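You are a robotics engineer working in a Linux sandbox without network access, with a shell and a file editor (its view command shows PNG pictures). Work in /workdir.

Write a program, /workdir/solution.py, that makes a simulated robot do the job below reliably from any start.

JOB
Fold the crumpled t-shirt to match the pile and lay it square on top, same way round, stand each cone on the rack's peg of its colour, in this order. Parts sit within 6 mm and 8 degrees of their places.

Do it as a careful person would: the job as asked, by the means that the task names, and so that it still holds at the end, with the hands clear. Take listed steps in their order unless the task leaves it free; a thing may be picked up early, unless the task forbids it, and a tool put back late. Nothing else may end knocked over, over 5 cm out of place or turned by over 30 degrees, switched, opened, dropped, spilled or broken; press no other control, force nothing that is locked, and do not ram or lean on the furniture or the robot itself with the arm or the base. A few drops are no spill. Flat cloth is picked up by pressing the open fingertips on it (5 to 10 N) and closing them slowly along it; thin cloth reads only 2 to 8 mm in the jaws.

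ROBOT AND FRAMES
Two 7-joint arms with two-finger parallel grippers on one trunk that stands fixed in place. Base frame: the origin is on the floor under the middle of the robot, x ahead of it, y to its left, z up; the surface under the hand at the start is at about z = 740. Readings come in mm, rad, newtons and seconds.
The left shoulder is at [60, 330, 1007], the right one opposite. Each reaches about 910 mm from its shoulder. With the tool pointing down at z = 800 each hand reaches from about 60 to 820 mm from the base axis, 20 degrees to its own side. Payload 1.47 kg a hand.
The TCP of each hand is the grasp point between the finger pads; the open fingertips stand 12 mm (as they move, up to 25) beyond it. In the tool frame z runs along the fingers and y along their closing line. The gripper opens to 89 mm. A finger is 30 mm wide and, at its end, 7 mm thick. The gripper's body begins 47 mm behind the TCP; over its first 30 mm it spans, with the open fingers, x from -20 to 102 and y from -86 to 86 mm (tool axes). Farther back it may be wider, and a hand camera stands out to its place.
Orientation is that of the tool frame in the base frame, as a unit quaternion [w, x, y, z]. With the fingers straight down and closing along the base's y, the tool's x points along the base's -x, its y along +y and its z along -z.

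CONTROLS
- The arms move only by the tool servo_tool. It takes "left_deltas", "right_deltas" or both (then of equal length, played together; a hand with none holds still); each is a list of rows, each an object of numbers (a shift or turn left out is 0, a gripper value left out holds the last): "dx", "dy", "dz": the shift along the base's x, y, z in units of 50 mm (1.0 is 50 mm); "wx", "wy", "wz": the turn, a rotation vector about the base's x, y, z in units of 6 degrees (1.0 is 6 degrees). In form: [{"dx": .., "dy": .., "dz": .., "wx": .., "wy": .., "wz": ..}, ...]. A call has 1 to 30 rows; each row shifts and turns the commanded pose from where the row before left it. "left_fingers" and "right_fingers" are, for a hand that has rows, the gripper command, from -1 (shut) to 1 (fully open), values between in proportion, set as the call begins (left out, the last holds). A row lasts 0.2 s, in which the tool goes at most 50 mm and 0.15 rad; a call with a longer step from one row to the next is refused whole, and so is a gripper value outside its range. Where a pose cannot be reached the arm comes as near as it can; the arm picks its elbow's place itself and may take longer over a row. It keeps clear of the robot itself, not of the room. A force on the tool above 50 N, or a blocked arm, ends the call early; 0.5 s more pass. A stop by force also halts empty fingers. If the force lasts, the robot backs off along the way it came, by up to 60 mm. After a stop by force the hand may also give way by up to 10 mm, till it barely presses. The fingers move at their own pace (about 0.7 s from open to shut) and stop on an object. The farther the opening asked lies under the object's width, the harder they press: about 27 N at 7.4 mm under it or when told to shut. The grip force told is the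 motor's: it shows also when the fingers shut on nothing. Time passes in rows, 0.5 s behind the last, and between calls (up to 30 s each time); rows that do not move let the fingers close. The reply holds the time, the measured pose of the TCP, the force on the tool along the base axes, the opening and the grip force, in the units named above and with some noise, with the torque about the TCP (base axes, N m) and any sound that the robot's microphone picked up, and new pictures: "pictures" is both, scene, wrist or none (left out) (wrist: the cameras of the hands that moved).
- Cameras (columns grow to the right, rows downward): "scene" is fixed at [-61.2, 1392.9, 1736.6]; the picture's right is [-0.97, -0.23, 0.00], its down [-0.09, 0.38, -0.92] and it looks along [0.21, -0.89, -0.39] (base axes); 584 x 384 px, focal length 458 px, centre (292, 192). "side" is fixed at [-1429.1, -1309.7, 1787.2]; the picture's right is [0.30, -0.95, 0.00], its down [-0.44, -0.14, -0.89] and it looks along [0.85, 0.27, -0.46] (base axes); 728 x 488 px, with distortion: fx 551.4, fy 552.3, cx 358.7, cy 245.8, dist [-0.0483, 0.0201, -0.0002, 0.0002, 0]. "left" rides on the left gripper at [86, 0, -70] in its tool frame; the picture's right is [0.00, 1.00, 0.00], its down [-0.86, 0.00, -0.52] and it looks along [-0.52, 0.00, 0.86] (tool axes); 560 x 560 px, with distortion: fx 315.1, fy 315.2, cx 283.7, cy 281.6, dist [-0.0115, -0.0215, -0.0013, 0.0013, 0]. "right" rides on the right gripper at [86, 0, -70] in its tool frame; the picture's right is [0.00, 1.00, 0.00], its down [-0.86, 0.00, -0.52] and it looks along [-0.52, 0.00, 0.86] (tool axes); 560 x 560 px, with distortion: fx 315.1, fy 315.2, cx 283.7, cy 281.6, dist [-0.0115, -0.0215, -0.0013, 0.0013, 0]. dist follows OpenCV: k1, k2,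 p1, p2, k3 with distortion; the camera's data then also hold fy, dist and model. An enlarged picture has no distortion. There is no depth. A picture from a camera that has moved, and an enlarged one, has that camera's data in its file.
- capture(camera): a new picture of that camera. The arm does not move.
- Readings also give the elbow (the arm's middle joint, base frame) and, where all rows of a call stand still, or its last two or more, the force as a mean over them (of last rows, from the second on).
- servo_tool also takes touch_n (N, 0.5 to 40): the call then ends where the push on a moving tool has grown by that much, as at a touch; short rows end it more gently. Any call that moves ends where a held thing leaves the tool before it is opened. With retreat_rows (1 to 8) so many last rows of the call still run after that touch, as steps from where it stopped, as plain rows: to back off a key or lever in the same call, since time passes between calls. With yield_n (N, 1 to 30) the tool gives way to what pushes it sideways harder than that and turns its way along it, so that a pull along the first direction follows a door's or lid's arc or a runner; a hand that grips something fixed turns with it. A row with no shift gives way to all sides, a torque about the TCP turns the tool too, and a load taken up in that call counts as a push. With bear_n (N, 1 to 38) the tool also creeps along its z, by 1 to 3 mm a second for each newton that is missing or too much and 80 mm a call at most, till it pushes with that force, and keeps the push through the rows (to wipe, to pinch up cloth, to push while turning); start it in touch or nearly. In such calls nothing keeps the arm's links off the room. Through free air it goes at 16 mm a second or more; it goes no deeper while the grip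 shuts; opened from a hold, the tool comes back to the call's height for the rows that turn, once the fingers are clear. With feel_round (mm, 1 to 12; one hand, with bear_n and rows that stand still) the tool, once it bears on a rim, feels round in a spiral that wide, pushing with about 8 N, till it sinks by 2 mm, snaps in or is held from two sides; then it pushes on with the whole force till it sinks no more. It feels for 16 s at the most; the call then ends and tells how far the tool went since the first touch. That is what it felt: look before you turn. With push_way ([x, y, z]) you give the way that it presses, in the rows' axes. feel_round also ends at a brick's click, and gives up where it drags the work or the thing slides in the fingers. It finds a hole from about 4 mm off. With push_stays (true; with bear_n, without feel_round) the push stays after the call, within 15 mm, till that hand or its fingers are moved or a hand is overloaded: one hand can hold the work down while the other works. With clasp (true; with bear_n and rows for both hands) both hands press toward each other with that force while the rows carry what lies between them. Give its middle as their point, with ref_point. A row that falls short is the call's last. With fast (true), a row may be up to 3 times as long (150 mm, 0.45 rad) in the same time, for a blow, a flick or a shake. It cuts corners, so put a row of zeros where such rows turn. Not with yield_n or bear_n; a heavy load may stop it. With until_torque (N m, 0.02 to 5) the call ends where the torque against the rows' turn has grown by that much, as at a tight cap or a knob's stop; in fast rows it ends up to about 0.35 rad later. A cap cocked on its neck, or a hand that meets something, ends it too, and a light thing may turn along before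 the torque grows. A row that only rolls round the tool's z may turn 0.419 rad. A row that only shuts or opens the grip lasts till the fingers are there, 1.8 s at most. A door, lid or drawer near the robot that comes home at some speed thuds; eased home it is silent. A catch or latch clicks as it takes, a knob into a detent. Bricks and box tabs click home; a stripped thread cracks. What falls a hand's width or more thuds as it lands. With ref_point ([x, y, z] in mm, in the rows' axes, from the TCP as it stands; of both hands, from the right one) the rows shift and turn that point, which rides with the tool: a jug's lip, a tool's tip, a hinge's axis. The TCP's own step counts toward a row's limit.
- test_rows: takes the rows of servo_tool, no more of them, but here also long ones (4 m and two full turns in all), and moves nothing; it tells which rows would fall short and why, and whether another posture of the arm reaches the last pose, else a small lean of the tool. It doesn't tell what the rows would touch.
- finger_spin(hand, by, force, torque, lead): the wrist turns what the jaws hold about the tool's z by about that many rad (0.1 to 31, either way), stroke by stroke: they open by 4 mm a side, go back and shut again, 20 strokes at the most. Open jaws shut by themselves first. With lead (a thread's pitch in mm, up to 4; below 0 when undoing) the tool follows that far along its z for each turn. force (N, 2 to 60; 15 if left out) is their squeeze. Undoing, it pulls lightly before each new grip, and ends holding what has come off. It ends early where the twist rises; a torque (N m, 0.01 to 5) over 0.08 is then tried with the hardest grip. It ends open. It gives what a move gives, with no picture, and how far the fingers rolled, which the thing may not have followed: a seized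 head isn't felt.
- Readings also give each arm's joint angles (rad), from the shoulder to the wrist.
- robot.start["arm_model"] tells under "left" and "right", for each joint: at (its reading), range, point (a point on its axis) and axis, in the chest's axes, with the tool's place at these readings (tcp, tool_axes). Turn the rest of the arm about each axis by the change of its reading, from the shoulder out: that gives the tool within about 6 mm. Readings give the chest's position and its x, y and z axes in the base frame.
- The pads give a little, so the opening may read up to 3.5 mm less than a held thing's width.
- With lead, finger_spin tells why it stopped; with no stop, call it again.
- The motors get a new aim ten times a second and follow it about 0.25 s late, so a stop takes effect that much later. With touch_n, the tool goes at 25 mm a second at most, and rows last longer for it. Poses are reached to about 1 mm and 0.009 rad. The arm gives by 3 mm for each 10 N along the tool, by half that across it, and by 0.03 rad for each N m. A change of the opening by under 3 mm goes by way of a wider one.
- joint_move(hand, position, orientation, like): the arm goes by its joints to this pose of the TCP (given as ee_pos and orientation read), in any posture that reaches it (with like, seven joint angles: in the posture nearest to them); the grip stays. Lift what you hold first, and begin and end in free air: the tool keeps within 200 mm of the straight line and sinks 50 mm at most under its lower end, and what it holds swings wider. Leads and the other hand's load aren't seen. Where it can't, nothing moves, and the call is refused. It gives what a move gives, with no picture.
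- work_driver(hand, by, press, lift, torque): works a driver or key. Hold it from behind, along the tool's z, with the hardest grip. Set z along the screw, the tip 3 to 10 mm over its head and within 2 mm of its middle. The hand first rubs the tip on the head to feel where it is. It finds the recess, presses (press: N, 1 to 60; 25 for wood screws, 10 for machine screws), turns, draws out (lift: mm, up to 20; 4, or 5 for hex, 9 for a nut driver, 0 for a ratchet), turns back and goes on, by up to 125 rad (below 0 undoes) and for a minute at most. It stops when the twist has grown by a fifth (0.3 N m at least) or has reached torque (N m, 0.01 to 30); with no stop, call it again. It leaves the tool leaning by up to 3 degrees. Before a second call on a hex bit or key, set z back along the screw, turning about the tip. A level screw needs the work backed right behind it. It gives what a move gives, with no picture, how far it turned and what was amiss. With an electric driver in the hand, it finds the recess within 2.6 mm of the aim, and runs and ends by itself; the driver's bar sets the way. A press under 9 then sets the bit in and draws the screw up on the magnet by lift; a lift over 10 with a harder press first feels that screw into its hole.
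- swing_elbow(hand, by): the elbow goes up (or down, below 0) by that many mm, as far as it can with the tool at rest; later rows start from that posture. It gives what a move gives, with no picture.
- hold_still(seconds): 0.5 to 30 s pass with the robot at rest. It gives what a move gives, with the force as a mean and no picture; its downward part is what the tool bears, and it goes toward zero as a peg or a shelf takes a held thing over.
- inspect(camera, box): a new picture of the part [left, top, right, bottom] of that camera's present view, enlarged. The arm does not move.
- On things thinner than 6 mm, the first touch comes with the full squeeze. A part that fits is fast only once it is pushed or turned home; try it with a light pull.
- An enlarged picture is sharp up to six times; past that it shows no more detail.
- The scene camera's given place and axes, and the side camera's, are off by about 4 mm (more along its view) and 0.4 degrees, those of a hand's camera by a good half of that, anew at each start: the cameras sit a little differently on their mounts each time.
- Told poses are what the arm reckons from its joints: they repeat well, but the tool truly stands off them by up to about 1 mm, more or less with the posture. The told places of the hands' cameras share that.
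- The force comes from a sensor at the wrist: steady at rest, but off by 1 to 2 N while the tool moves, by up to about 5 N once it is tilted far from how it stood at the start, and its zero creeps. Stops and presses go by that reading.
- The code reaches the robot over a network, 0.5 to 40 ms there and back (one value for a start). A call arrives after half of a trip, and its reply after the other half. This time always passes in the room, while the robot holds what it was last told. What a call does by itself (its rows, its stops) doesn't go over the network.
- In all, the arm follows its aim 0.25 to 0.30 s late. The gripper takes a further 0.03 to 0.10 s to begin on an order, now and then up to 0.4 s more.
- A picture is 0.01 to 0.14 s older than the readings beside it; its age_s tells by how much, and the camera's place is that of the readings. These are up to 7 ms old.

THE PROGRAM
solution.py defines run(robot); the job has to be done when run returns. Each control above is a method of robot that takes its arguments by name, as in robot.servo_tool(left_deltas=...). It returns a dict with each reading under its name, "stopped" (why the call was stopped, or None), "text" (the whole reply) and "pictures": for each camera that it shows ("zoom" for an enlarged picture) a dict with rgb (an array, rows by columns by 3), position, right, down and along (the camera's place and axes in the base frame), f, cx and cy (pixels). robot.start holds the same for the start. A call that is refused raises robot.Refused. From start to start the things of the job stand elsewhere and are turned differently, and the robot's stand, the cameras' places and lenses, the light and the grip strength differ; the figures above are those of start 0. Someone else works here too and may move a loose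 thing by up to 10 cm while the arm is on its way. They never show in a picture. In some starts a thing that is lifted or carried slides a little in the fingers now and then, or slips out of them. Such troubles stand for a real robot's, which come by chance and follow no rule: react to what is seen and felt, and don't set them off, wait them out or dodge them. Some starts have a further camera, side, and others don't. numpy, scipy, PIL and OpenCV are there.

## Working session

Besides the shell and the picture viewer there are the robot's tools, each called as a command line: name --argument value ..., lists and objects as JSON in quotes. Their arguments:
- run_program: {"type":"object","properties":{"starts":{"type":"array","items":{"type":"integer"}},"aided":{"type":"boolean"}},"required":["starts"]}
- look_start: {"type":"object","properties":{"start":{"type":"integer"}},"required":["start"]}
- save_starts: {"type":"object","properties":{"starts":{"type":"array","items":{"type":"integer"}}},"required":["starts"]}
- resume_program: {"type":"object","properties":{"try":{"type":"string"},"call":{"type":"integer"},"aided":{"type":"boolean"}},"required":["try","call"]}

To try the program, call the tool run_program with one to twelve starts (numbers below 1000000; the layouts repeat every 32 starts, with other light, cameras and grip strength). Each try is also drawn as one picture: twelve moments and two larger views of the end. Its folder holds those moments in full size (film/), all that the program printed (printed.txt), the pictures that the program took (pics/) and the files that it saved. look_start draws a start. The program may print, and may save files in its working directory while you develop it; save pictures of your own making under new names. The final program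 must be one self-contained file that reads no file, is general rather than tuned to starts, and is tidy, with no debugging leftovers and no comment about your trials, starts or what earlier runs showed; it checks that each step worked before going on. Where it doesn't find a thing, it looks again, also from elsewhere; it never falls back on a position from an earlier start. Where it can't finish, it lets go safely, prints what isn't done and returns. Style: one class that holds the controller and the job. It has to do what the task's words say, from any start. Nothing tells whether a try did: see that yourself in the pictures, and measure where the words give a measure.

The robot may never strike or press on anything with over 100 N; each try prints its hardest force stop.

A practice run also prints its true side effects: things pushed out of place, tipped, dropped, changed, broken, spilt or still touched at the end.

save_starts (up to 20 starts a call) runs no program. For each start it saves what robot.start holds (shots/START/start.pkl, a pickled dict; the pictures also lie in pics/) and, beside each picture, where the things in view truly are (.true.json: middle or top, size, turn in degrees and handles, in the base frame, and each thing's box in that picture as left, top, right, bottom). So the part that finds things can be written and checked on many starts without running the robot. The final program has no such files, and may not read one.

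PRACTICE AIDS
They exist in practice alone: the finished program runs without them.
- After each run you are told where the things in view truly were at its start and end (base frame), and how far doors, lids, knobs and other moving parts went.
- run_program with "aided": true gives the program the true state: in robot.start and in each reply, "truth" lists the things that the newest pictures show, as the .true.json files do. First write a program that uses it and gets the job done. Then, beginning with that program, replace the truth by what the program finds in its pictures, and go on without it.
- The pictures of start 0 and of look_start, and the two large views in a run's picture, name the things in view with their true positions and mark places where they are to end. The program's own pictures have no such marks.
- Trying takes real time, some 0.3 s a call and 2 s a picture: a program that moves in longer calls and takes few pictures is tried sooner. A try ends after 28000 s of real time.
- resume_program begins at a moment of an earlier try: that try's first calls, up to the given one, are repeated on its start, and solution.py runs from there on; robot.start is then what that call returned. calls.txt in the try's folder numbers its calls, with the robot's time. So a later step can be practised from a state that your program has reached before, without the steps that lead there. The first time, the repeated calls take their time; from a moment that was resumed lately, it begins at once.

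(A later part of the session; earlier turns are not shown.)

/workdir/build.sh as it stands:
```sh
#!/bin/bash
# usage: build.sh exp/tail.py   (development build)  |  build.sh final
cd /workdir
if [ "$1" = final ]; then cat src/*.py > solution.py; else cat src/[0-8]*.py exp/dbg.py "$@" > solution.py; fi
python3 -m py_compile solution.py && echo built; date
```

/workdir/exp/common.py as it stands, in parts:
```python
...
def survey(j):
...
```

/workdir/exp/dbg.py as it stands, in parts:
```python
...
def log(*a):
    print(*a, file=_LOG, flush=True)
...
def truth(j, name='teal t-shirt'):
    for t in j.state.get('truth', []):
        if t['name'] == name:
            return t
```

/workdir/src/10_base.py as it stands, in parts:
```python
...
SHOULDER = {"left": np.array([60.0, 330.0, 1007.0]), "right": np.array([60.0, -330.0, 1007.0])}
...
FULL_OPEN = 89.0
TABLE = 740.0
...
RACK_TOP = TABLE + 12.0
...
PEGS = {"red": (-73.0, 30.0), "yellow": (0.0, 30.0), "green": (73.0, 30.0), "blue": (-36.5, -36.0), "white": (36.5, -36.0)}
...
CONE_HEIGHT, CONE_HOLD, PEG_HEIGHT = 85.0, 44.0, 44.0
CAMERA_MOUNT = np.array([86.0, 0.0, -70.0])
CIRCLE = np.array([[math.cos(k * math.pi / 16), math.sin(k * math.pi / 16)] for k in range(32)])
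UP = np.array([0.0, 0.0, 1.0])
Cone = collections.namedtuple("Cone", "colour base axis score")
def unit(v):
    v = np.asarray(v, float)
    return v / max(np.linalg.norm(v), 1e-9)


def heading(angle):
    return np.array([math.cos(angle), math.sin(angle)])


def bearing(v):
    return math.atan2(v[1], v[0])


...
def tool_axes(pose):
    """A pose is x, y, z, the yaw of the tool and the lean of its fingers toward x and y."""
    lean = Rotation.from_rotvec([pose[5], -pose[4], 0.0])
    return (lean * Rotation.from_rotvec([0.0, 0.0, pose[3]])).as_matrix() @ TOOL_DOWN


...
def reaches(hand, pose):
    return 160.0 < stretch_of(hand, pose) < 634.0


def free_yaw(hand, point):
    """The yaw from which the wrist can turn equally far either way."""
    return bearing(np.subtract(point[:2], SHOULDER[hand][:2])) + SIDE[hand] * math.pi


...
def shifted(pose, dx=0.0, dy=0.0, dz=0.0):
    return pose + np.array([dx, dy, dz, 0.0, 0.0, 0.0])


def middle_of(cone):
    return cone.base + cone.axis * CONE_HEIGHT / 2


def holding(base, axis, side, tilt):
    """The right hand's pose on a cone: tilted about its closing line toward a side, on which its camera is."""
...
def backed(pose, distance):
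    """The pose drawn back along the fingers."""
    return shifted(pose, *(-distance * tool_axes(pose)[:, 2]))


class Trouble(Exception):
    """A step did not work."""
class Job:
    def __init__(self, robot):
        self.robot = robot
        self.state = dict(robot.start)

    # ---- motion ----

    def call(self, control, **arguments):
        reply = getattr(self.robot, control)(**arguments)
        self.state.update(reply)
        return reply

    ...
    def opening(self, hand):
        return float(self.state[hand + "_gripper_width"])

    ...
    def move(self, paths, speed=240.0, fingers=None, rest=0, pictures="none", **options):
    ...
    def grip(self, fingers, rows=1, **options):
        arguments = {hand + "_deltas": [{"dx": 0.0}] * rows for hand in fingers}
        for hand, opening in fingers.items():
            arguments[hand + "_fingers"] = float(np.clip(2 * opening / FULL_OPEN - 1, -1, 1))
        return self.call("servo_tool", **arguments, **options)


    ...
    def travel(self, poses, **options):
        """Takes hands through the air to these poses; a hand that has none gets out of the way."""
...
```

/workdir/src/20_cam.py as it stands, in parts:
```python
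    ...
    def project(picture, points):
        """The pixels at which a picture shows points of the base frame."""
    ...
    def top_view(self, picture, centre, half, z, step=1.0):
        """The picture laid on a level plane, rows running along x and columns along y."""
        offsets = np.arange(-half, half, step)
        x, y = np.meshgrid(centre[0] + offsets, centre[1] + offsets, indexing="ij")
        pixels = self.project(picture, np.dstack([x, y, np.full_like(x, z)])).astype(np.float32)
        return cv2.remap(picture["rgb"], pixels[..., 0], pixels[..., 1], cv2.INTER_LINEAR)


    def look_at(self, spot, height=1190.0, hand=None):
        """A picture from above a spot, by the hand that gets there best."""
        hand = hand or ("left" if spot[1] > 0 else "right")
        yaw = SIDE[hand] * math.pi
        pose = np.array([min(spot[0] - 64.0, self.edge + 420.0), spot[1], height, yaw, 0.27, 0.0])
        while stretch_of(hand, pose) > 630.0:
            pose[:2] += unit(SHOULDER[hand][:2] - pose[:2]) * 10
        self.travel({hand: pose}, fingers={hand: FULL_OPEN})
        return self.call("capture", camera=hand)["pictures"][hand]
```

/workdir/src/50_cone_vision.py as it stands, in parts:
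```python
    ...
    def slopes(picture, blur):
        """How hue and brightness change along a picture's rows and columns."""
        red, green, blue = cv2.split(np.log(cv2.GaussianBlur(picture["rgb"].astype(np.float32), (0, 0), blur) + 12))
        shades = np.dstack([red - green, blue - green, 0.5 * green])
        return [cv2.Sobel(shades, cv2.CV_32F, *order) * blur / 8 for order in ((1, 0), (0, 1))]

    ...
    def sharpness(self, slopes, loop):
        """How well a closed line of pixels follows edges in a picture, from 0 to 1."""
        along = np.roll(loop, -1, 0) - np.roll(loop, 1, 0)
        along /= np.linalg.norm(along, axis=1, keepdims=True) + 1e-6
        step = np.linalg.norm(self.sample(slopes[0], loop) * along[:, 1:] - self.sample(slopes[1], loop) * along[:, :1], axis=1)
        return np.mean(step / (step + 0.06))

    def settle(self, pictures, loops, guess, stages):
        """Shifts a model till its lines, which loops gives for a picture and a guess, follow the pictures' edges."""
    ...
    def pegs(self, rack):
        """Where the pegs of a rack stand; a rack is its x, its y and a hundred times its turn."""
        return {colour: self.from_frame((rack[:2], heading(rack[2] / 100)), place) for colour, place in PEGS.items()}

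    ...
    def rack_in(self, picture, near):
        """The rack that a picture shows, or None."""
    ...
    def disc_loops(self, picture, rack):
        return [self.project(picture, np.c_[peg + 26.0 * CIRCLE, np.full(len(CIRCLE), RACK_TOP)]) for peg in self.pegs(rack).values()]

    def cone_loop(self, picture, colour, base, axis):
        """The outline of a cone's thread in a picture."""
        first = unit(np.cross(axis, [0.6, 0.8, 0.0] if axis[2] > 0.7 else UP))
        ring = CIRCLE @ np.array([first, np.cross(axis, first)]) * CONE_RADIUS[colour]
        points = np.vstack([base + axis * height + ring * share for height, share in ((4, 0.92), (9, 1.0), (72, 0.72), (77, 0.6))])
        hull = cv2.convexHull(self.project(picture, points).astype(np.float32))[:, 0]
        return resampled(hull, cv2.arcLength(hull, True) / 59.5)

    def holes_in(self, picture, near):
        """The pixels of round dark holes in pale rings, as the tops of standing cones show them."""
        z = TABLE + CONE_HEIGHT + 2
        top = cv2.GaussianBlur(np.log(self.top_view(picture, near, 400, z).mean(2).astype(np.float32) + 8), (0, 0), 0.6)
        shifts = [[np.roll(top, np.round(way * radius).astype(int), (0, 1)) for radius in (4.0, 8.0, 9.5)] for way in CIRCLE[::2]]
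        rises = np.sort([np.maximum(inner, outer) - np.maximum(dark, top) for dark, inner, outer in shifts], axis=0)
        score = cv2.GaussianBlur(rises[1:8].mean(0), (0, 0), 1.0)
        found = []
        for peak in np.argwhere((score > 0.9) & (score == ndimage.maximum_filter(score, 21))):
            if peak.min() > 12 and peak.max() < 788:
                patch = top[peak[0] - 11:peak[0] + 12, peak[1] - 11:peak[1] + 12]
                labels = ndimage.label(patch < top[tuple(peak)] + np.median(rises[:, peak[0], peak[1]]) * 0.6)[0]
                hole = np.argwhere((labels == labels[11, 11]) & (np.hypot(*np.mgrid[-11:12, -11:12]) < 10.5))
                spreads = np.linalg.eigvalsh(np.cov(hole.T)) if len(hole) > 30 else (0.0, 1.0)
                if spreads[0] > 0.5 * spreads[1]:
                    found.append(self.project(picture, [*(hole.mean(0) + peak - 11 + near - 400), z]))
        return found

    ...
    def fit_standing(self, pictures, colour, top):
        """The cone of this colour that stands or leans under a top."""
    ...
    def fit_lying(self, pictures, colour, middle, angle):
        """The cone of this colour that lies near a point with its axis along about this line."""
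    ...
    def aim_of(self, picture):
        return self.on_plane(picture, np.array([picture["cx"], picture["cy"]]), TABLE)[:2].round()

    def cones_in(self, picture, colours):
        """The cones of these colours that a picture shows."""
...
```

```bash
cd /workdir && cat > src/60_cones.py <<'E'

    # ---- looking for the rack and the cones ----

    def corrected(self, picture, error=None):
        error = self.camera_error if error is None else error
        return {**picture, "position": picture["position"] + error @ np.array([picture["right"], picture["down"], picture["along"]])}

    def snap(self):
        return self.corrected(self.call("capture", camera="right")["pictures"]["right"])

    @staticmethod
    def view_pose(point, yaw, distance, slope=0.55):
        """The right hand's pose whose camera has a point at this distance, so far off the line of the fingers."""
        outward = unit(point[:2] - SHOULDER["right"][:2])
        for lean in np.arange(0.0, 0.9, 0.05):
            pose = np.array([*point, yaw, *outward * lean])
            pose[:3] -= tool_axes(pose) @ (CAMERA_MOUNT + distance * np.array([-math.sin(slope), 0.0, math.cos(slope)]))
            if reaches("right", pose):
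                break
        return pose

    def view(self, point, yaw, distance, slope=0.55):
        self.travel({"right": self.view_pose(point, yaw, distance, slope)}, fingers={"right": FULL_OPEN}, rest=1)
        return self.snap()

    def overviews(self):
        """Pictures of the right part of the table, one after the other from different places."""
        middle = self.pile[0][1] - 770
        for x, y in ((130, 0), (130, 220), (130, -220), (360, 0), (130, 480), (400, 300), (400, -250)):
            yield self.corrected(self.look_at(np.array([self.edge + x, middle + y]), hand="right", lean=0.5))

    def find_rack(self):
        for picture in self.overviews():
            self.rack = self.rack_in(picture, self.aim_of(picture))
            if self.rack is not None:
                return picture
        raise Trouble("the rack is nowhere to be seen")

    def calibrate(self):
        """Finds how the right hand's camera sits on its mount, from views of the rack from three sides."""
        point = np.array([*self.rack[:2], RACK_TOP])
        yaw = free_yaw("right", point)
        pictures = [self.view(point, yaw + turn, 280.0, slope) for turn, slope in ((-1.45, 0.55), (0.0, 0.1), (1.45, 0.55))]
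        racks = [self.rack_in(picture, point[:2].round()) for picture in pictures]
        if any(rack is None or np.linalg.norm(rack[:2] - racks[0][:2]) > 16 for rack in racks):
            return False
        best = self.settle(pictures, lambda picture, guess: self.disc_loops(self.corrected(picture, guess[3:]), guess[:3]),
                           [*np.mean(racks, axis=0)[:2], racks[1][2], 0.0, 0.0, 0.0], ((2.5, 2.0), (1.2, 1.0), (1.0, 0.5)))[0]
        self.rack, self.camera_error = best[:3], self.camera_error + best[3:]
        return True

    def find_cones(self, colours):
        """Looks from one place after another till cones of all these colours have been seen."""
        missing = set(colours)
        for picture in self.overviews():
            seen = self.cones_in(picture, missing)
            self.cones.update(seen)
            missing -= set(seen)
            if not missing:
                return
        raise Trouble("no %s cone is to be seen" % " and no ".join(sorted(missing)))

    def close_look(self, colour, yaw):
        """A near picture of a cone, which is looked for anew if it is not where it was seen last."""
        for turn in (0.0, 0.6, -0.6, 0.0):
            picture = self.view(middle_of(self.cones[colour]), yaw + turn, 270.0)
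            seen = self.cones_in(picture, [colour]).get(colour)
            if seen is not None:
                self.cones[colour] = seen
                if np.linalg.norm(self.project(picture, middle_of(seen)) - 280) < 110:
                    return picture
            elif turn:
                self.find_cones([colour])
        raise Trouble("the %s cone can't be made out" % colour)

    def measured(self, cone, pictures):
        """The cone as two pictures show it together, or None if they don't agree."""
        if cone.axis[2] < 0.7:
            fit = self.fit_lying(pictures[:1], cone.colour, middle_of(cone)[:2], bearing(cone.axis))
            later = self.sharpness(self.slopes(pictures[1], 3.0), self.cone_loop(pictures[1], *fit[:3]))
            return fit if later > 0.5 * fit.score else None
        top = cone.base + cone.axis * CONE_HEIGHT
        flats = []
        for picture in pictures:
            rays = [self.rays(picture, pixel) for pixel in self.holes_in(picture, top[:2].round(), 60)]
            if not rays:
                return None
            ray = max(rays, key=lambda ray: ray @ unit(top - picture["position"]))
            flats.append(np.eye(3) - np.outer(ray, ray))
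        crossing = np.linalg.solve(sum(flats), sum(flat @ picture["position"] for flat, picture in zip(flats, pictures)))
        if np.linalg.norm(flats[0] @ (crossing - pictures[0]["position"])) > 3 or not -6 < crossing[2] - TABLE - CONE_HEIGHT < 18:
            return None
        return self.fit_standing(pictures, cone.colour, crossing)

    # ---- handling the cones ----

    def crowding(self, pose, colour):
        """How far the open fingers would reach into the room kept round the other cones."""
        axes = tool_axes(pose)
        fingers = [pose[:3] + axes @ [x, side * y, z] for x in (-10, 10) for side in (1, -1) for y, z in ((33, 15), (45, -20))]
        hand = [pose[:3] + axes @ [x, y, -55] for x in (-10, 45, 95) for y in (-70, -35, 0, 35, 70)]
        others = [cone.base + cone.axis * height for cone in self.cones.values() if cone.colour != colour for height in (10, 30, 50, 70)]
        return max(0.0, 42.0 - spatial.distance.cdist(fingers + hand, others).min()) if others else 0.0

    def standing_hold(self, cone, tilt):
        """The best pose in which to hold a standing cone, or None if it is out of reach."""
        choices = []
        for angle in np.arange(-3.0, 3.01, 0.15):
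            pose = holding(cone.base, cone.axis, np.array([*heading(angle), 0.0]), tilt)
            camera = pose[:3] + tool_axes(pose) @ CAMERA_MOUNT
            if reaches("right", pose) and reaches("right", shifted(pose, dz=125)) and np.linalg.norm(camera[:2]) > 240:
                choices.append((self.crowding(pose, cone.colour) + 2 * abs(angle) + 20 * max(0.0, abs(pose[3] - free_yaw("right", pose)) - 2.2), pose))
        return min(choices, key=lambda choice: choice[0])[1] if choices else None

    def hold_for(self, cone, goal):
        """The pose in which to take a cone, and the least tilt with which it can be stood at a goal."""
        if cone.axis[2] < 0.7:
            return holding(cone.base, cone.axis, -UP, LYING_TILT), LYING_TILT
        for tilt in (0.0, 0.12, 0.24, 0.36, 0.48):
            poses = [self.standing_hold(place, tilt) for place in (cone, cone._replace(base=goal, axis=UP))]
            if poses[0] is not None and poses[1] is not None:
                return poses[0], tilt
        raise Trouble("the %s cone can't be reached" % cone.colour)

    def lower(self, pose, speed=25.0):
        """Moves the right hand gently to a pose and tells how far short of it a touch has stopped it."""
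        self.move({"right": pose}, speed, touch_n=5)
        return np.linalg.norm(self.pose("right")[:3] - pose[:3])

    def carry_cone(self, path, speed=200.0):
        reply = self.move({"right": path}, speed)
        if reply["stopped"] or self.opening("right") < 16:
            raise Trouble("the cone got away")

    def take_cone(self, colour, goal):
        """Takes a cone up and tells the tilt at which it is held."""
        for _ in range(3):
            pose, tilt = self.hold_for(self.cones[colour], goal)
            first = self.close_look(colour, pose[3] - math.copysign(1.2, pose[3] + math.pi))
            pose, tilt = self.hold_for(self.cones[colour], goal)
            self.move({"right": shifted(pose, dz=95)}, 300.0, fingers={"right": CONE_OPEN}, rest=1)
            cone = self.measured(self.cones[colour], [first, self.snap()])
            if cone is not None:
                break
        else:
            raise Trouble("the %s cone can't be made out" % colour)
        self.cones[colour] = cone
        pose, tilt = self.hold_for(cone, goal)
        self.move({"right": [shifted(pose, dz=95), backed(pose, 65)]})
        short = self.lower(pose)
        if short > 3:
            self.move({"right": backed(self.pose("right"), 5 if short < 16 else 100)})
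        if short >= 16:
            raise Trouble("something is in the fingers' way at the %s cone" % colour)
        self.grip({"right": 44.0}, rows=2)
        self.grip({"right": 0.0})
        self.carry_cone([shifted(self.pose("right"), dz=20), shifted(self.pose("right"), dz=125)], 150.0)
        return tilt

    def release(self):
        self.grip({"right": CONE_OPEN - 8}, rows=3)
        pose = backed(self.pose("right"), 60)
        self.move({"right": [pose, shifted(pose, dz=70)]}, 150.0)

    def set_down(self, colour, spot, tilt):
        """Stands the held cone on a free spot of the table."""
        cone = Cone(colour, np.array([*spot, TABLE]), UP, 1.0)
        if tilt == LYING_TILT:
            pose = holding(cone.base, UP, np.array([*heading(bearing(spot - SHOULDER["right"][:2]) / 2), 0.0]), tilt)
        else:
            pose = self.standing_hold(cone, tilt)
        self.carry_cone([shifted(pose, dz=max(125.0, self.pose("right")[2] - pose[2])), shifted(pose, dz=18)])
        self.lower(shifted(pose, dz=-14), 10.0)
        self.move({"right": shifted(self.pose("right"), dz=1.5)})
        self.release()
        self.cones[colour] = cone

    def lane_spot(self, colour):
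        """A spot in the empty lane where a cone can be stood up, with room behind it for the hand."""
        others = np.array([middle_of(cone)[:2] for cone in self.cones.values() if cone.colour != colour] + [self.rack[:2]])
        spots = [np.array([max(self.edge + 200, x), self.far_lane + y]) for x in (540.0, 500.0) for y in (-90, -45, 0, 40)]
        return max(spots, key=lambda spot: min(190.0, spatial.distance.cdist([spot, spot - [150, 50]], others).min()) - 0.05 * abs(spot[1]))

    def take_upright(self, colour, goal):
        """Takes a cone so that it hangs plumb; one that lay or leant is first stood on the table."""
        for _ in range(3):
            tilt = self.take_cone(colour, goal)
            if self.cones[colour].axis[2] > 0.999:
                return tilt
            self.set_down(colour, self.lane_spot(colour), tilt)
        raise Trouble("the %s cone won't stand" % colour)

    def peg_base(self, colour):
        return np.array([*self.pegs(self.rack)[colour], RACK_TOP])

    def stand_on_peg(self, colour):
        tilt = self.take_upright(colour, self.peg_base(colour))
        middle = np.array([*self.rack[:2], RACK_TOP])
        self.carry_cone(self.view_pose(middle, free_yaw("right", middle), 310.0, 0.1))
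        self.call("hold_still", seconds=0.5)
        rack = self.rack_in(self.snap(), middle[:2].round())
        if rack is None:
            self.set_down(colour, self.lane_spot(colour), tilt)
            self.find_rack()
            raise Trouble("the rack has moved")
        self.rack = rack
        cone = Cone(colour, self.peg_base(colour), UP, 1.0)
        pose = self.standing_hold(cone, tilt)
        self.carry_cone([shifted(pose, dz=115), shifted(pose, dz=PEG_HEIGHT + 10)])
        if self.lower(shifted(pose, dz=PEG_HEIGHT - 12), 10.0) > 4:
            self.grip({"right": 0.0}, rows=2, bear_n=8, feel_round=7, push_way=[0, 0, -1])
        if self.lower(shifted(self.pose("right"), dz=pose[2] + 8 - self.pose("right")[2])) > 10:
            self.carry_cone(shifted(self.pose("right"), dz=90))
            self.set_down(colour, self.lane_spot(colour), tilt)
            raise Trouble("the %s cone missed its peg" % colour)
        self.lower(shifted(self.pose("right"), dz=-16), 10.0)
        self.move({"right": shifted(self.pose("right"), dz=1.5)})
        self.release()
        self.cones[colour] = cone
E
python3 - <<'E'
s=open('/workdir/src/50_cone_vision.py').read()
s=s.replace("def holes_in(self, picture, near):","def holes_in(self, picture, near, half=400):").replace("self.top_view(picture, near, 400, z).mean(2)","self.top_view(picture, near, half, z).mean(2)").replace("peak.max() < 788","peak.max() < 2 * half - 12").replace("peak - 11 + near - 400","peak - 11 + near - half")
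open('/workdir/src/50_cone_vision.py','w').write(s)
s=open('/workdir/src/20_cam.py').read()
s=s.replace("def look_at(self, spot, height=1190.0, hand=None):","def look_at(self, spot, hand=None, lean=0.27):").replace("pose = np.array([min(spot[0] - 64.0, self.edge + 420.0), spot[1], height, yaw, 0.27, 0.0])","pose = np.array([min(spot[0] - 90.0 + 96.0 * lean, self.edge + 420.0), spot[1], 1190.0, yaw, lean, 0.0])").replace("\n\n\n    def look_at","\n\n    def look_at")
open('/workdir/src/20_cam.py','w').write(s)
s=open('/workdir/src/10_base.py').read()
s=s.replace("CAMERA_MOUNT =","CONE_OPEN, LYING_TILT = 58.0, 1.19\nCAMERA_MOUNT =")
s=s.replace("        self.state = dict(robot.start)\n","        self.state = dict(robot.start)\n        self.camera_error = np.zeros(3)\n        self.cones = {}\n")
open('/workdir/src/10_base.py','w').write(s)
E
cat > exp/c1.py <<'E'
COL={42:'red',41:'yellow',39:'green',38:'blue',36:'white'}
def true_cone(j, colour):
    for t in j.state.get('truth', []):
        if 'batch' in t['name'] and COL.get(int(t['size'][0])) == colour: return t
def wrapm(name, after):
    old = getattr(Job, name)
    def new(self, *a, **k):
        r = old(self, *a, **k); after(self, r, *a); return r
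    setattr(Job, name, new)
def fmt(c): return c and '%s %s tilt%.0f s%.2f' % (c.colour, middle_of(c).round(1), math.degrees(math.acos(c.axis[2])), c.score)
def tfmt(t): return t and (t['centre'], t.get('tilt'), t['yaw'])
wrapm('measured', lambda j, r, cone, pics: log('== measured', fmt(r), '| was', fmt(cone), '| true', tfmt(true_cone(j, cone.colour))))
wrapm('rack_in', lambda j, r, *a: log('== rack', r if r is None else np.round(r, 1), tfmt(truth(j, 'peg rack'))))
wrapm('calibrate', lambda j, r: log('== calibrated', r, j.rack.round(1), j.camera_error.round(1)))
def run(robot):
    j = Job(robot)
    survey(j)
    j.find_rack()
    j.find_cones(PEGS)
    log('== cones', [fmt(c) for c in j.cones.values()])
    j.calibrate()
    for colour in sorted(PEGS, key=lambda c: -j.cones[c].axis[2]):
        for attempt in range(2):
            try:
                log('== ---', colour)
                j.stand_on_peg(colour)
                break
            except Trouble as e:
                log('== TROUBLE', e); print(e)
    j.view(np.array([*j.rack[:2], RACK_TOP]), free_yaw('right', j.rack), 330.0, 0.3)
E
./build.sh exp/common.py exp/c1.py; cat dev/mock.py | head -60
```

```text
built
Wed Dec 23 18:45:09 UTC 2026
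"""kinematic mock: python3 dev/mock.py RUN n1 n2 ... (captures of the hands return these recorded pictures in turn)"""
import sys,os,pickle,json,glob,math,numpy as np,cv2
from scipy.spatial.transform import Rotation as Rot
run=os.path.abspath(sys.argv[1]); seq=sys.argv[2:]
def load(name):
    path=f'{run}/pics/{name}'; d=json.load(open(path+'.json')); d['rgb']=cv2.imread(path+'.png')[...,::-1].copy()
    for k in ('position','right','down','along'): d[k]=np.array(d[k],float)
    return d
class Robot:
    class Refused(Exception): pass
    def __init__(s):
        n=int(run.split('start')[-1])%32
        s.start=pickle.load(open(f'/workdir/shots/{n}/start.pkl','rb'))
        s.start['truth']=sum([json.load(open(f))['things'] for f in glob.glob(f'/workdir/shots/{n}/pics/*.true.json')],[])
        s.st={k:v for k,v in s.start.items()}; s.yaw={h:sd*(s.st[h+'_joint angles'][6]+math.pi)+math.atan2(s.st[h+'_ee_pos'][1]-sd*330,s.st[h+'_ee_pos'][0]-60) for h,sd in(('left',1),('right',-1))}; s.yaw={h:round(v/2/math.pi)*2*math.pi for h,v in s.yaw.items()}; s.t=0
    def reply(s,pics={}):
        r=dict(s.st); r.update(stopped=None,text='',pictures=pics,time=s.t); return r
    def servo_tool(s,pictures='none',fast=False,**a):
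        for h,side in (('left',1),('right',-1)):
            rows=a.get(h+'_deltas')
            if not rows: continue
            assert len(rows)<=30
            p=np.array(s.st[h+'_ee_pos'],float); w,x,y,z=s.st[h+'_orientation']; R=Rot.from_quat([x,y,z,w])
            for r in rows:
                d=np.array([r.get(k,0) for k in('dx','dy','dz')])*50; v=np.radians(np.array([r.get(k,0) for k in('wx','wy','wz')])*6)
                assert np.linalg.norm(d)<=50.01*(3 if fast else 1) and np.linalg.norm(v)<=0.1501*(3 if fast else 1),r
                p+=d; R=Rot.from_rotvec(v)*R; s.yaw[h]+=v[2]
            s.t+=0.2*len(rows)
            x,y,z,w=R.as_quat(); s.st[h+'_ee_pos']=p.tolist(); s.st[h+'_orientation']=[w,x,y,z]
            az=math.atan2(p[1]-side*330,p[0]-60); s.st[h+'_joint angles']=[0,0,0,0,0,0,side*(s.yaw[h]-az)-math.pi]
            if abs(s.st[h+'_joint angles'][6])>3.1: print('YAW LIMIT',h,p,s.yaw[h])
            if h+'_fingers' in a: s.st[h+'_gripper_width']=max(2.5,(a[h+'_fingers']+1)*44.5)
        pics={}
        if pictures=='wrist': pics={h:load('001_'+h) for h in('left','right')}
        return s.reply(pics)
    def capture(s,camera):
        if camera in('scene','side'): return s.reply({camera:load('000_scene')})
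        n=seq.pop(0) if len(seq)>1 else seq[0]
        return s.reply({camera:load(n+'_left' if os.path.exists(f'{run}/pics/{n}_left.json') else n+'_right')})
    def joint_move(s,hand,position,orientation,like=None):
        s.st[hand+'_ee_pos']=position; s.st[hand+'_orientation']=orientation; return s.reply()
    def __getattr__(s,n): return lambda **a: s.reply()
os.makedirs('/tmp/mock',exist_ok=True); os.chdir('/tmp/mock')
g={}; exec(compile(open('/workdir/solution.py').read(),'/workdir/solution.py','exec'),g)
if os.environ.get('PRE'): exec(os.environ['PRE'],g)
g['run'](Robot())
```

run_program --starts '[1,7,18,20,24,28]' --aided true

```text
start 1: the program ran to its end; ended at 260 s after 160 calls; force stops 0; side effects: none; picture: runs/020_start1/film.png
truly, at the start (base frame, mm): teal t-shirt middle [686.0, 506.0, 772.0], its own corners (two of the hem, then the upper outer ends) [[607.0, 517.0, 741.0], [680.0, 511.0, 741.0], [715.0, 399.0, 741.0], [647.0, 592.0, 741.0]], the middle of its top edge [763.0, 467.0, 745.0], 21% lying open; peg rack middle [551.0, -276.0, 768.0], turned -137.0 degrees; batch thread cone middle [236.0, -291.0, 786.0], turned 62.0 degrees; batch thread cone middle [270.0, -145.0, 782.0], turned -52.0 degrees; batch thread cone middle [311.0, -154.0, 756.0], turned 4.0 degrees; batch thread cone middle [364.0, -531.0, 782.0], turned 146.0 degrees; batch thread cone middle [279.0, -499.0, 755.0], turned 179.0 degrees; thread board middle [317.0, -325.0, 743.0], turned -90.0 degrees; folded teal t-shirt middle [360.0, 468.0, 798.0], turned -85.0 degrees; folded teal t-shirt middle [366.0, 467.0, 777.0], turned -84.0 degrees; folded teal t-shirt middle [364.0, 469.0, 756.0], turned -86.0 degrees; t-shirt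 board middle [364.0, 468.0, 743.0], turned -85.0 degrees
truly, at the end (base frame, mm): teal t-shirt middle [686.0, 506.0, 772.0], its own corners (two of the hem, then the upper outer ends) [[607.0, 517.0, 741.0], [680.0, 511.0, 741.0], [715.0, 399.0, 741.0], [647.0, 592.0, 741.0]], the middle of its top edge [763.0, 467.0, 745.0], 21% lying open; peg rack middle [551.0, -276.0, 768.0], turned -137.0 degrees; batch thread cone middle [627.0, -249.0, 799.0], turned 172.0 degrees; batch thread cone middle [575.0, -299.0, 798.0], turned -52.0 degrees; batch thread cone middle [520.0, -351.0, 798.0], turned -36.0 degrees; batch thread cone middle [555.0, -227.0, 798.0], turned 120.0 degrees; batch thread cone middle [502.0, -276.0, 798.0], turned -41.0 degrees; folded teal t-shirt middle [360.0, 468.0, 798.0], turned -85.0 degrees; thread board middle [317.0, -325.0, 743.0], turned -90.0 degrees; folded teal t-shirt middle [366.0, 467.0, 777.0], turned -84.0 degrees; folded teal t-shirt middle [364.0, 469.0, 756.0], turned -86.0 degrees; t-shirt board middle [364.0, 468.0, 743.0], turned -85.0 degrees; hemmed pair of shorts middle [582.0, -625.0, 771.0], its own corners (two of the hem, then the upper outer ends) [[567.0, -607.0, 741.0], [569.0, -689.0, 741.0], [633.0, -685.0, 743.0], [634.0, -564.0, 742.0]], the middle of its top edge [644.0, -623.0, 741.0], 16% lying open
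the cone got away

start 7: the program ran to its end; ended at 237 s after 143 calls; force stops 0; side effects: none; picture: runs/020_start7/film.png
truly, at the start (base frame, mm): teal t-shirt middle [737.0, 425.0, 772.0], its own corners (two of the hem, then the upper outer ends) [[659.0, 440.0, 741.0], [731.0, 430.0, 741.0], [760.0, 317.0, 741.0], [703.0, 513.0, 741.0]], the middle of its top edge [813.0, 382.0, 745.0], 20% lying open; peg rack middle [570.0, -395.0, 768.0], turned -66.0 degrees; batch thread cone middle [292.0, -486.0, 787.0], turned -49.0 degrees; batch thread cone middle [338.0, -597.0, 782.0], turned -5.0 degrees; batch thread cone middle [403.0, -388.0, 788.0], turned 56.0 degrees; batch thread cone middle [494.0, -232.0, 782.0], turned 41.0 degrees; batch thread cone middle [260.0, -322.0, 782.0], turned 127.0 degrees; thread board middle [367.0, -425.0, 743.0], turned -90.0 degrees; folded teal t-shirt middle [392.0, 326.0, 798.0], turned -92.0 degrees; folded teal t-shirt middle [396.0, 319.0, 777.0], turned -90.0 degrees; folded teal t-shirt middle [397.0, 327.0, 756.0], turned -93.0 degrees; t-shirt board middle [397.0, 325.0, 743.0], turned -92.0 degrees
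truly, at the end (base frame, mm): teal t-shirt middle [737.0, 425.0, 772.0], its own corners (two of the hem, then the upper outer ends) [[659.0, 440.0, 741.0], [731.0, 430.0, 741.0], [760.0, 317.0, 741.0], [703.0, 513.0, 741.0]], the middle of its top edge [813.0, 382.0, 745.0], 20% lying open; peg rack middle [570.0, -395.0, 768.0], turned -66.0 degrees; batch thread cone middle [571.0, -315.0, 798.0], turned -128.0 degrees; batch thread cone middle [600.0, -380.0, 798.0], turned -5.0 degrees; batch thread cone middle [630.0, -447.0, 798.0], turned 31.0 degrees; batch thread cone middle [525.0, -374.0, 798.0], turned 41.0 degrees; batch thread cone middle [555.0, -439.0, 798.0], turned 25.0 degrees; thread board middle [367.0, -425.0, 743.0], turned -90.0 degrees; hemmed pair of shorts middle [632.0, -725.0, 771.0], its own corners (two of the hem, then the upper outer ends) [[617.0, -707.0, 741.0], [619.0, -789.0, 741.0], [684.0, -785.0, 743.0], [684.0, -664.0, 742.0]], the middle of its top edge [694.0, -723.0, 741.0], 16% lying open; folded teal t-shirt middle [392.0, 326.0, 798.0], turned -92.0 degrees
truly, parts that move: mailer right front ear turns from 90 (shut) to 0 (open) degrees: -0 at the start, -0 to -0 on the way, -0 at the end; mailer front wall turns from 90 (shut) to 0 (open) degrees: 0 at the start, 0 to 0 on the way, 0 at the end; mailer left front ear turns from 90 (shut) to 0 (open) degrees: -0 at the start, -0 to -0 on the way, -0 at the end

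start 18: the program ran to its end; ended at 213 s after 139 calls; force stops 0; side effects: none; picture: runs/020_start18/film.png
truly, at the start (base frame, mm): teal t-shirt middle [755.0, 484.0, 772.0], its own corners (two of the hem, then the upper outer ends) [[680.0, 509.0, 741.0], [750.0, 490.0, 741.0], [765.0, 374.0, 741.0], [732.0, 576.0, 741.0]], the middle of its top edge [825.0, 432.0, 745.0], 21% lying open; peg rack middle [575.0, -188.0, 768.0], turned -81.0 degrees; batch thread cone middle [346.0, -217.0, 786.0], turned -166.0 degrees; batch thread cone middle [618.0, -518.0, 782.0], turned 84.0 degrees; batch thread cone middle [415.0, -159.0, 757.0], turned -151.0 degrees; batch thread cone middle [302.0, -315.0, 782.0], turned -67.0 degrees; batch thread cone middle [529.0, -389.0, 782.0], turned -144.0 degrees; folded teal t-shirt middle [469.0, 447.0, 798.0], turned -103.0 degrees; folded teal t-shirt middle [470.0, 434.0, 777.0], turned -102.0 degrees; folded teal t-shirt middle [473.0, 447.0, 756.0], turned -104.0 degrees; t-shirt board middle [472.0, 445.0, 743.0], turned -103.0 degrees; thread board middle [417.0, -325.0, 743.0], turned -90.0 degrees
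truly, at the end (base frame, mm): teal t-shirt middle [755.0, 484.0, 772.0], its own corners (two of the hem, then the upper outer ends) [[680.0, 509.0, 741.0], [750.0, 490.0, 741.0], [765.0, 374.0, 741.0], [732.0, 576.0, 741.0]], the middle of its top edge [825.0, 432.0, 745.0], 21% lying open; peg rack middle [575.0, -188.0, 768.0], turned -81.0 degrees; batch thread cone middle [596.0, -111.0, 798.0], turned -108.0 degrees; batch thread cone middle [609.0, -182.0, 798.0], turned 83.0 degrees; batch thread cone middle [621.0, -254.0, 798.0], turned -4.0 degrees; batch thread cone middle [539.0, -157.0, 798.0], turned -67.0 degrees; batch thread cone middle [550.0, -228.0, 798.0], turned -85.0 degrees; thread board middle [417.0, -325.0, 743.0], turned -90.0 degrees; folded teal t-shirt middle [469.0, 447.0, 798.0], turned -103.0 degrees; folded teal t-shirt middle [470.0, 434.0, 777.0], turned -102.0 degrees; folded teal t-shirt middle [473.0, 447.0, 756.0], turned -104.0 degrees; t-shirt board middle [472.0, 445.0, 743.0], turned -103.0 degrees

start 20: the program ran to its end; ended at 188 s after 122 calls; force stops 0; side effects: none; picture: runs/020_start20/film.png
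truly, at the start (base frame, mm): teal t-shirt middle [793.0, 303.0, 772.0], its own corners (two of the hem, then the upper outer ends) [[719.0, 274.0, 741.0], [785.0, 304.0, 741.0], [871.0, 225.0, 741.0], [717.0, 359.0, 741.0]], the middle of its top edge [880.0, 308.0, 745.0], 20% lying open; peg rack middle [609.0, -540.0, 768.0], turned -69.0 degrees; batch thread cone middle [362.0, -486.0, 788.0], turned 9.0 degrees; batch thread cone middle [326.0, -570.0, 782.0], turned -148.0 degrees; batch thread cone middle [458.0, -349.0, 757.0], turned -10.0 degrees; batch thread cone middle [415.0, -569.0, 788.0], turned -102.0 degrees; batch thread cone middle [309.0, -368.0, 755.0], turned -122.0 degrees; folded teal t-shirt middle [456.0, 241.0, 798.0], turned -81.0 degrees; thread board middle [417.0, -525.0, 743.0], turned -90.0 degrees; folded teal t-shirt middle [462.0, 240.0, 777.0], turned -80.0 degrees; folded teal t-shirt middle [461.0, 242.0, 756.0], turned -82.0 degrees; t-shirt board middle [460.0, 241.0, 743.0], turned -81.0 degrees; elastic spindle middle [487.0, -890.0, 768.0], turned -90.0 degrees
truly, at the end (base frame, mm): teal t-shirt middle [793.0, 303.0, 772.0], its own corners (two of the hem, then the upper outer ends) [[719.0, 274.0, 741.0], [785.0, 304.0, 741.0], [871.0, 225.0, 741.0], [717.0, 359.0, 741.0]], the middle of its top edge [880.0, 308.0, 745.0], 20% lying open; peg rack middle [609.0, -540.0, 768.0], turned -69.0 degrees; batch thread cone middle [613.0, -460.0, 798.0], turned 10.0 degrees; batch thread cone middle [640.0, -527.0, 798.0], turned 178.0 degrees; batch thread cone middle [666.0, -597.0, 798.0], turned -67.0 degrees; batch thread cone middle [565.0, -516.0, 798.0], turned -101.0 degrees; batch thread cone middle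 [309.0, -368.0, 755.0], turned -122.0 degrees; thread board middle [417.0, -525.0, 743.0], turned -90.0 degrees; hemmed pair of shorts middle [682.0, -825.0, 771.0], its own corners (two of the hem, then the upper outer ends) [[667.0, -807.0, 741.0], [669.0, -889.0, 741.0], [734.0, -885.0, 743.0], [734.0, -764.0, 742.0]], the middle of its top edge [744.0, -823.0, 741.0], 16% lying open; elastic spindle middle [487.0, -890.0, 768.0], turned -90.0 degrees
truly, parts that move: mailer right inner wall turns from 90 (shut) to 0 (open) degrees: 0 at the start, 0 to 0 on the way, 0 at the end; mailer right front ear turns from 90 (shut) to 0 (open) degrees: -0 at the start, -0 to -0 on the way, -0 at the end; mailer right outer wall turns from 90 (shut) to 0 (open) degrees: 0 at the start, 0 to 0 on the way, 0 at the end; mailer front wall turns from 90 (shut) to 0 (open) degrees: 0 at the start, 0 to 0 on the way, 0 at the end
something is in the fingers' way at the white cone
something is in the fingers' way at the white cone

start 24: the program ran to its end; ended at 170 s after 113 calls; force stops 0; side effects: none; picture: runs/020_start24/film.png
truly, at the start (base frame, mm): teal t-shirt middle [825.0, 309.0, 772.0], its own corners (two of the hem, then the upper outer ends) [[749.0, 333.0, 741.0], [820.0, 315.0, 741.0], [836.0, 199.0, 741.0], [801.0, 400.0, 741.0]], the middle of its top edge [895.0, 258.0, 745.0], 21% lying open; peg rack middle [721.0, -456.0, 768.0], turned -33.0 degrees; batch thread cone middle [366.0, -528.0, 782.0], turned -22.0 degrees; batch thread cone middle [490.0, -534.0, 788.0], turned 26.0 degrees; batch thread cone middle [511.0, -440.0, 788.0], turned -46.0 degrees; batch thread cone middle [589.0, -719.0, 782.0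], turned 75.0 degrees; batch thread cone middle [446.0, -362.0, 782.0], turned 117.0 degrees; folded teal t-shirt middle [494.0, 258.0, 798.0], turned -89.0 degrees; folded teal t-shirt middle [500.0, 253.0, 777.0], turned -87.0 degrees; folded teal t-shirt middle [499.0, 258.0, 756.0], turned -90.0 degrees; t-shirt board middle [498.0, 256.0, 743.0], turned -89.0 degrees; thread board middle [467.0, -525.0, 743.0], turned -90.0 degrees; elastic spindle middle [537.0, -890.0, 768.0], turned -90.0 degrees
truly, at the end (base frame, mm): teal t-shirt middle [825.0, 309.0, 772.0], its own corners (two of the hem, then the upper outer ends) [[749.0, 333.0, 741.0], [820.0, 315.0, 741.0], [836.0, 199.0, 741.0], [801.0, 400.0, 741.0]], the middle of its top edge [895.0, 258.0, 745.0], 21% lying open; peg rack middle [721.0, -456.0, 768.0], turned -33.0 degrees; batch thread cone middle [678.0, -390.0, 798.0], turned -22.0 degrees; batch thread cone middle [740.0, -429.0, 798.0], turned 26.0 degrees; batch thread cone middle [801.0, -468.0, 798.0], turned -55.0 degrees; batch thread cone middle [673.0, -466.0, 799.0], turned 119.0 degrees; batch thread cone middle [736.0, -503.0, 798.0], turned 134.0 degrees; thread board middle [467.0, -525.0, 743.0], turned -90.0 degrees; hemmed pair of shorts middle [732.0, -825.0, 771.0], its own corners (two of the hem, then the upper outer ends) [[717.0, -807.0, 741.0], [719.0, -889.0, 741.0], [784.0, -885.0, 743.0], [784.0, -764.0, 742.0]], the middle of its top edge [794.0, -823.0, 741.0], 16% lying open

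start 28: the program ran to its end; ended at 149 s after 107 calls; force stops 0; side effects: none; picture: runs/020_start28/film.png
truly, at the start (base frame, mm): teal t-shirt middle [706.0, 592.0, 772.0], its own corners (two of the hem, then the upper outer ends) [[631.0, 568.0, 741.0], [699.0, 594.0, 741.0], [779.0, 509.0, 741.0], [634.0, 653.0, 741.0]], the middle of its top edge [793.0, 591.0, 745.0], 21% lying open; peg rack middle [607.0, -251.0, 768.0], turned -154.0 degrees; batch thread cone middle [348.0, -216.0, 788.0], turned 84.0 degrees; batch thread cone middle [262.0, -357.0, 782.0], turned -76.0 degrees; batch thread cone middle [313.0, -85.0, 782.0], turned 167.0 degrees; batch thread cone middle [476.0, -449.0, 782.0], turned -29.0 degrees; batch thread cone middle [493.0, -319.0, 764.0], turned 70.0 degrees; thread board middle [373.0, -286.0, 743.0], turned -93.0 degrees
truly, at the end (base frame, mm): teal t-shirt middle [706.0, 592.0, 772.0], its own corners (two of the hem, then the upper outer ends) [[631.0, 568.0, 741.0], [699.0, 594.0, 741.0], [779.0, 509.0, 741.0], [634.0, 653.0, 741.0]], the middle of its top edge [793.0, 591.0, 745.0], 21% lying open; peg rack middle [608.0, -251.0, 768.0], turned -154.0 degrees; batch thread cone middle [688.0, -249.0, 798.0], turned 84.0 degrees; batch thread cone middle [624.0, -280.0, 798.0], turned 147.0 degrees; batch thread cone middle [555.0, -310.0, 798.0], turned 160.0 degrees; batch thread cone middle [627.0, -205.0, 798.0], turned -82.0 degrees; batch thread cone middle [493.0, -318.0, 764.0], turned 69.0 degrees; folded teal t-shirt middle [426.0, 508.0, 798.0], turned -85.0 degrees; thread board middle [374.0, -286.0, 743.0], turned -93.0 degrees; folded teal t-shirt middle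 [432.0, 506.0, 777.0], turned -84.0 degrees; folded teal t-shirt middle [430.0, 508.0, 756.0], turned -86.0 degrees; t-shirt board middle [430.0, 507.0, 743.0], turned -85.0 degrees; hemmed pair of shorts middle [632.0, -575.0, 771.0], its own corners (two of the hem, then the upper outer ends) [[617.0, -557.0, 741.0], [619.0, -639.0, 741.0], [683.0, -635.0, 743.0], [684.0, -514.0, 742.0]], the middle of its top edge [694.0, -573.0, 741.0], 16% lying open
something is in the fingers' way at the white cone
something is in the fingers' way at the white cone
```

```bash
cd /workdir; for s in 1 20; do echo "## $s"; grep '^==' runs/020_start$s/log.txt | cut -c1-190 | sed 's/| was [a-z]*//' | grep -v '== rack' ; done; grep -h '== calib' runs/020*/log.txt; grep -A22 -- '--- white' runs/020_start20/log.txt | cut -c1-170 | head -14;  grep -A22 -- '--- white' runs/020_start28/log.txt | cut -c1-170 | head -12
```

```text
## 1
== cones ['yellow [ 265.2 -146.1  784.5] tilt0 s0.70', 'white [ 510.9 -284.1  755.4] tilt95 s0.41', 'red [ 222.6 -291.6  784.5] tilt0 s0.63', 'green [ 305.6 -153.3  756.9] tilt95 s0.69', 'bl
== calibrated True [ 552.6 -277.1  388.9] [ 0.  -5.5  1.3]
== --- red
== measured red [ 235.3 -291.4  780.3] tilt11 s0.70  [ 236.2 -294.   785.2] tilt11 s0.75 | true ([236.0, -291.0, 786.0], 11, 62.0)
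== measured red [539.5  70.7 777.7] tilt0 s0.76  [541.   75.1 784.5] tilt0 s0.76 | true ([540.0, 70.0, 782.0], 0, 173.0)
== --- yellow
== measured yellow [ 268.7 -144.7  777. ] tilt0 s0.73  [ 270.  -139.9  784.5] tilt0 s0.74 | true ([270.0, -145.0, 782.0], 0, -52.0)
== --- blue
== measured blue [ 363.1 -529.9  777.6] tilt0 s0.69  [ 364.3 -525.6  784.5] tilt0 s0.68 | true ([364.0, -531.0, 782.0], 0, 146.0)
== --- green
== measured green [ 313.6 -152.6  756.9] tilt95 s0.70  [ 313.6 -152.6  756.9] tilt95 s0.70 | true ([311.0, -154.0, 756.0], 94, 4.0)
== TROUBLE the cone got away
== --- green
== measured green [516.4 -13.7 781.8] tilt0 s0.70  [518.  -14.3 784.5] tilt0 s0.70 | true ([514.0, -15.0, 782.0], 0, -81.0)
== --- white
== measured white [ 278.4 -503.   755.4] tilt95 s0.45  [ 278.4 -503.   755.4] tilt95 s0.45 | true ([279.0, -499.0, 755.0], 94, 179.0)
== measured white [540.7  24.1 777.4] tilt0 s0.45  [542.2  28.9 784.5] tilt0 s0.42 | true ([542.0, 23.0, 782.0], 0, -84.0)
## 20
== cones ['yellow [ 321.3 -569.2  784.5] tilt0 s0.68', 'white [ 296.8 -362.8  755.4] tilt95 s0.59', 'green [ 452.  -350.2  756.9] tilt95 s0.75', 'red [ 356.6 -484.6  784.5] tilt0 s0.72', 'bl
== calibrated True [ 612.3 -538.5  508.3] [ 0.3 -6.   0. ]
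== --- red
== measured red [ 362.2 -485.4  783.7] tilt0 s0.75  [ 362.6 -484.6  784.5] tilt0 s0.78 | true ([362.0, -486.0, 788.0], 0, 9.0)
== --- yellow
== measured yellow [ 325.9 -570.2  778.7] tilt0 s0.77  [ 327.5 -565.9  784.5] tilt0 s0.77 | true ([326.0, -570.0, 782.0], 0, -148.0)
== --- blue
== measured blue [ 415.2 -568.7  784. ] tilt0 s0.73  [ 415.5 -568.1  784.5] tilt0 s0.76 | true ([415.0, -569.0, 788.0], 0, -102.0)
== --- green
== measured green [ 461.5 -348.1  756.9] tilt95 s0.72  [ 461.5 -348.2  756.9] tilt95 s0.72 | true ([458.0, -349.0, 757.0], 94, -10.0)
== measured green [540.6 -83.1 778. ] tilt0 s0.72  [542.3 -78.4 784.5] tilt0 s0.72 | true ([540.0, -83.0, 782.0], 0, -42.0)
== --- white
== measured white [ 309.7 -364.8  755.4] tilt95 s0.50  [ 309.7 -364.8  755.4] tilt95 s0.50 | true ([309.0, -368.0, 755.0], 94, -122.0)
== TROUBLE something is in the fingers' way at the white cone
== --- white
== measured white [ 309.6 -364.6  755.4] tilt95 s0.51  [ 309.6 -364.6  755.4] tilt95 s0.51 | true ([309.0, -368.0, 755.0], 94, -122.0)
== TROUBLE something is in the fingers' way at the white cone
== calibrated True [ 552.6 -277.1  388.9] [ 0.  -5.5  1.3]
== calibrated True [ 577.6 -187.1  487.6] [ 1.5 -2.4 -0.7]
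== calibrated True [ 612.3 -538.5  508.3] [ 0.3 -6.   0. ]
== calibrated True [ 723.8 -454.1  572. ] [ 1.1 -0.7 -1.8]
== calibrated True [ 610.1 -254.5  359.3] [-2.5 -1.3 -1.2]
== calibrated True [ 573.7 -393.9  513. ] [-0.5 -0.6  2. ]
== --- white
#106 se6 t163 | R 326,-316,915 y-121 l0,-0 w88.8 F0,1,0 J0.0,-0.7,0.0  
#107 ca0 t163  
#108 se14 t167 | R 304,-359,864 y-49 l17,-20 w58.0 F0,0,0 J0.2,-1.0,-0.1  
#109 ca0 t167  
== measured white [ 309.7 -364.8  755.4] tilt95 s0.50 | was white [ 309.7 -364.8  755.4] tilt95 s0.50 | true ([309.0, -368.0, 755.0], 94, -122.0)
#110 se2 t169 | R 285,-336,828 y-49 l17,-20 w58.0 F0,0,0 J1.1,-1.4,-1.0  
#111 se14 t170 | R 291,-342,813 y-49 l17,-20 w58.0 F0,0,1 J1.1,-1.4,-1.2  ["right SHORT: row 5 (row 5: the arm would meet the robot's body; short by 5.0 mm and 0.0 rad)"]
#112 se3 t172 | R 261,-308,904 y-49 l17,-20 w58.0 F0,0,0 J1.4,-1.5,-0.6  
== TROUBLE something is in the fingers' way at the white cone
== --- white
#113 se6 t173 | R 336,-316,915 y-117 l0,0 w88.8 F1,0,0 J1.3,-1.3,-1.0  
#114 ca0 t173  
#115 se13 t177 | R 303,-359,864 y-49 l17,-20 w58.0 F-0,0,0 J1.1,-1.5,-0.9  
== --- white
#90 se3 t130 | R 631,-238,916 y-190 l-0,-0 w88.8 F0,-0,-0 J0.0,0.4,0.2  
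#91 ca0 t130  
#92 se3 t132 | R 528,-286,915 y-156 l0,0 w88.8 F0,-1,-0 J-0.1,0.1,0.2  
#93 ca0 t132  
#94 se10 t135 | R 499,-323,865 y-194 l-26,7 w57.7 F-0,-1,0 J-0.1,0.4,0.1  
#95 ca0 t135  
== measured white [ 490.7 -321.   755.4] tilt95 s0.42 | was white [ 490.7 -321.   755.4] tilt95 s0.42 | true ([493.0, -318.0, 764.0], 81, 69.0)
#96 se2 t136 | R 527,-329,832 y-194 l-25,7 w58.8 F-6,2,12 J-0.1,0.5,0.1  
#97 se14 t137 | R 526,-330,824 y-194 l-25,7 w58.1 F0,-0,1 J-0.1,0.5,0.1 STOP stopped in row 3 (right hand): the force on the tool changed by as much as was asked; the  
#98 se3 t138 | R 567,-342,914 y-195 l-25,7 w57.7 F0,-1,-0 J-0.1,0.6,0.1  
== TROUBLE something is in the fingers' way at the white cone
```

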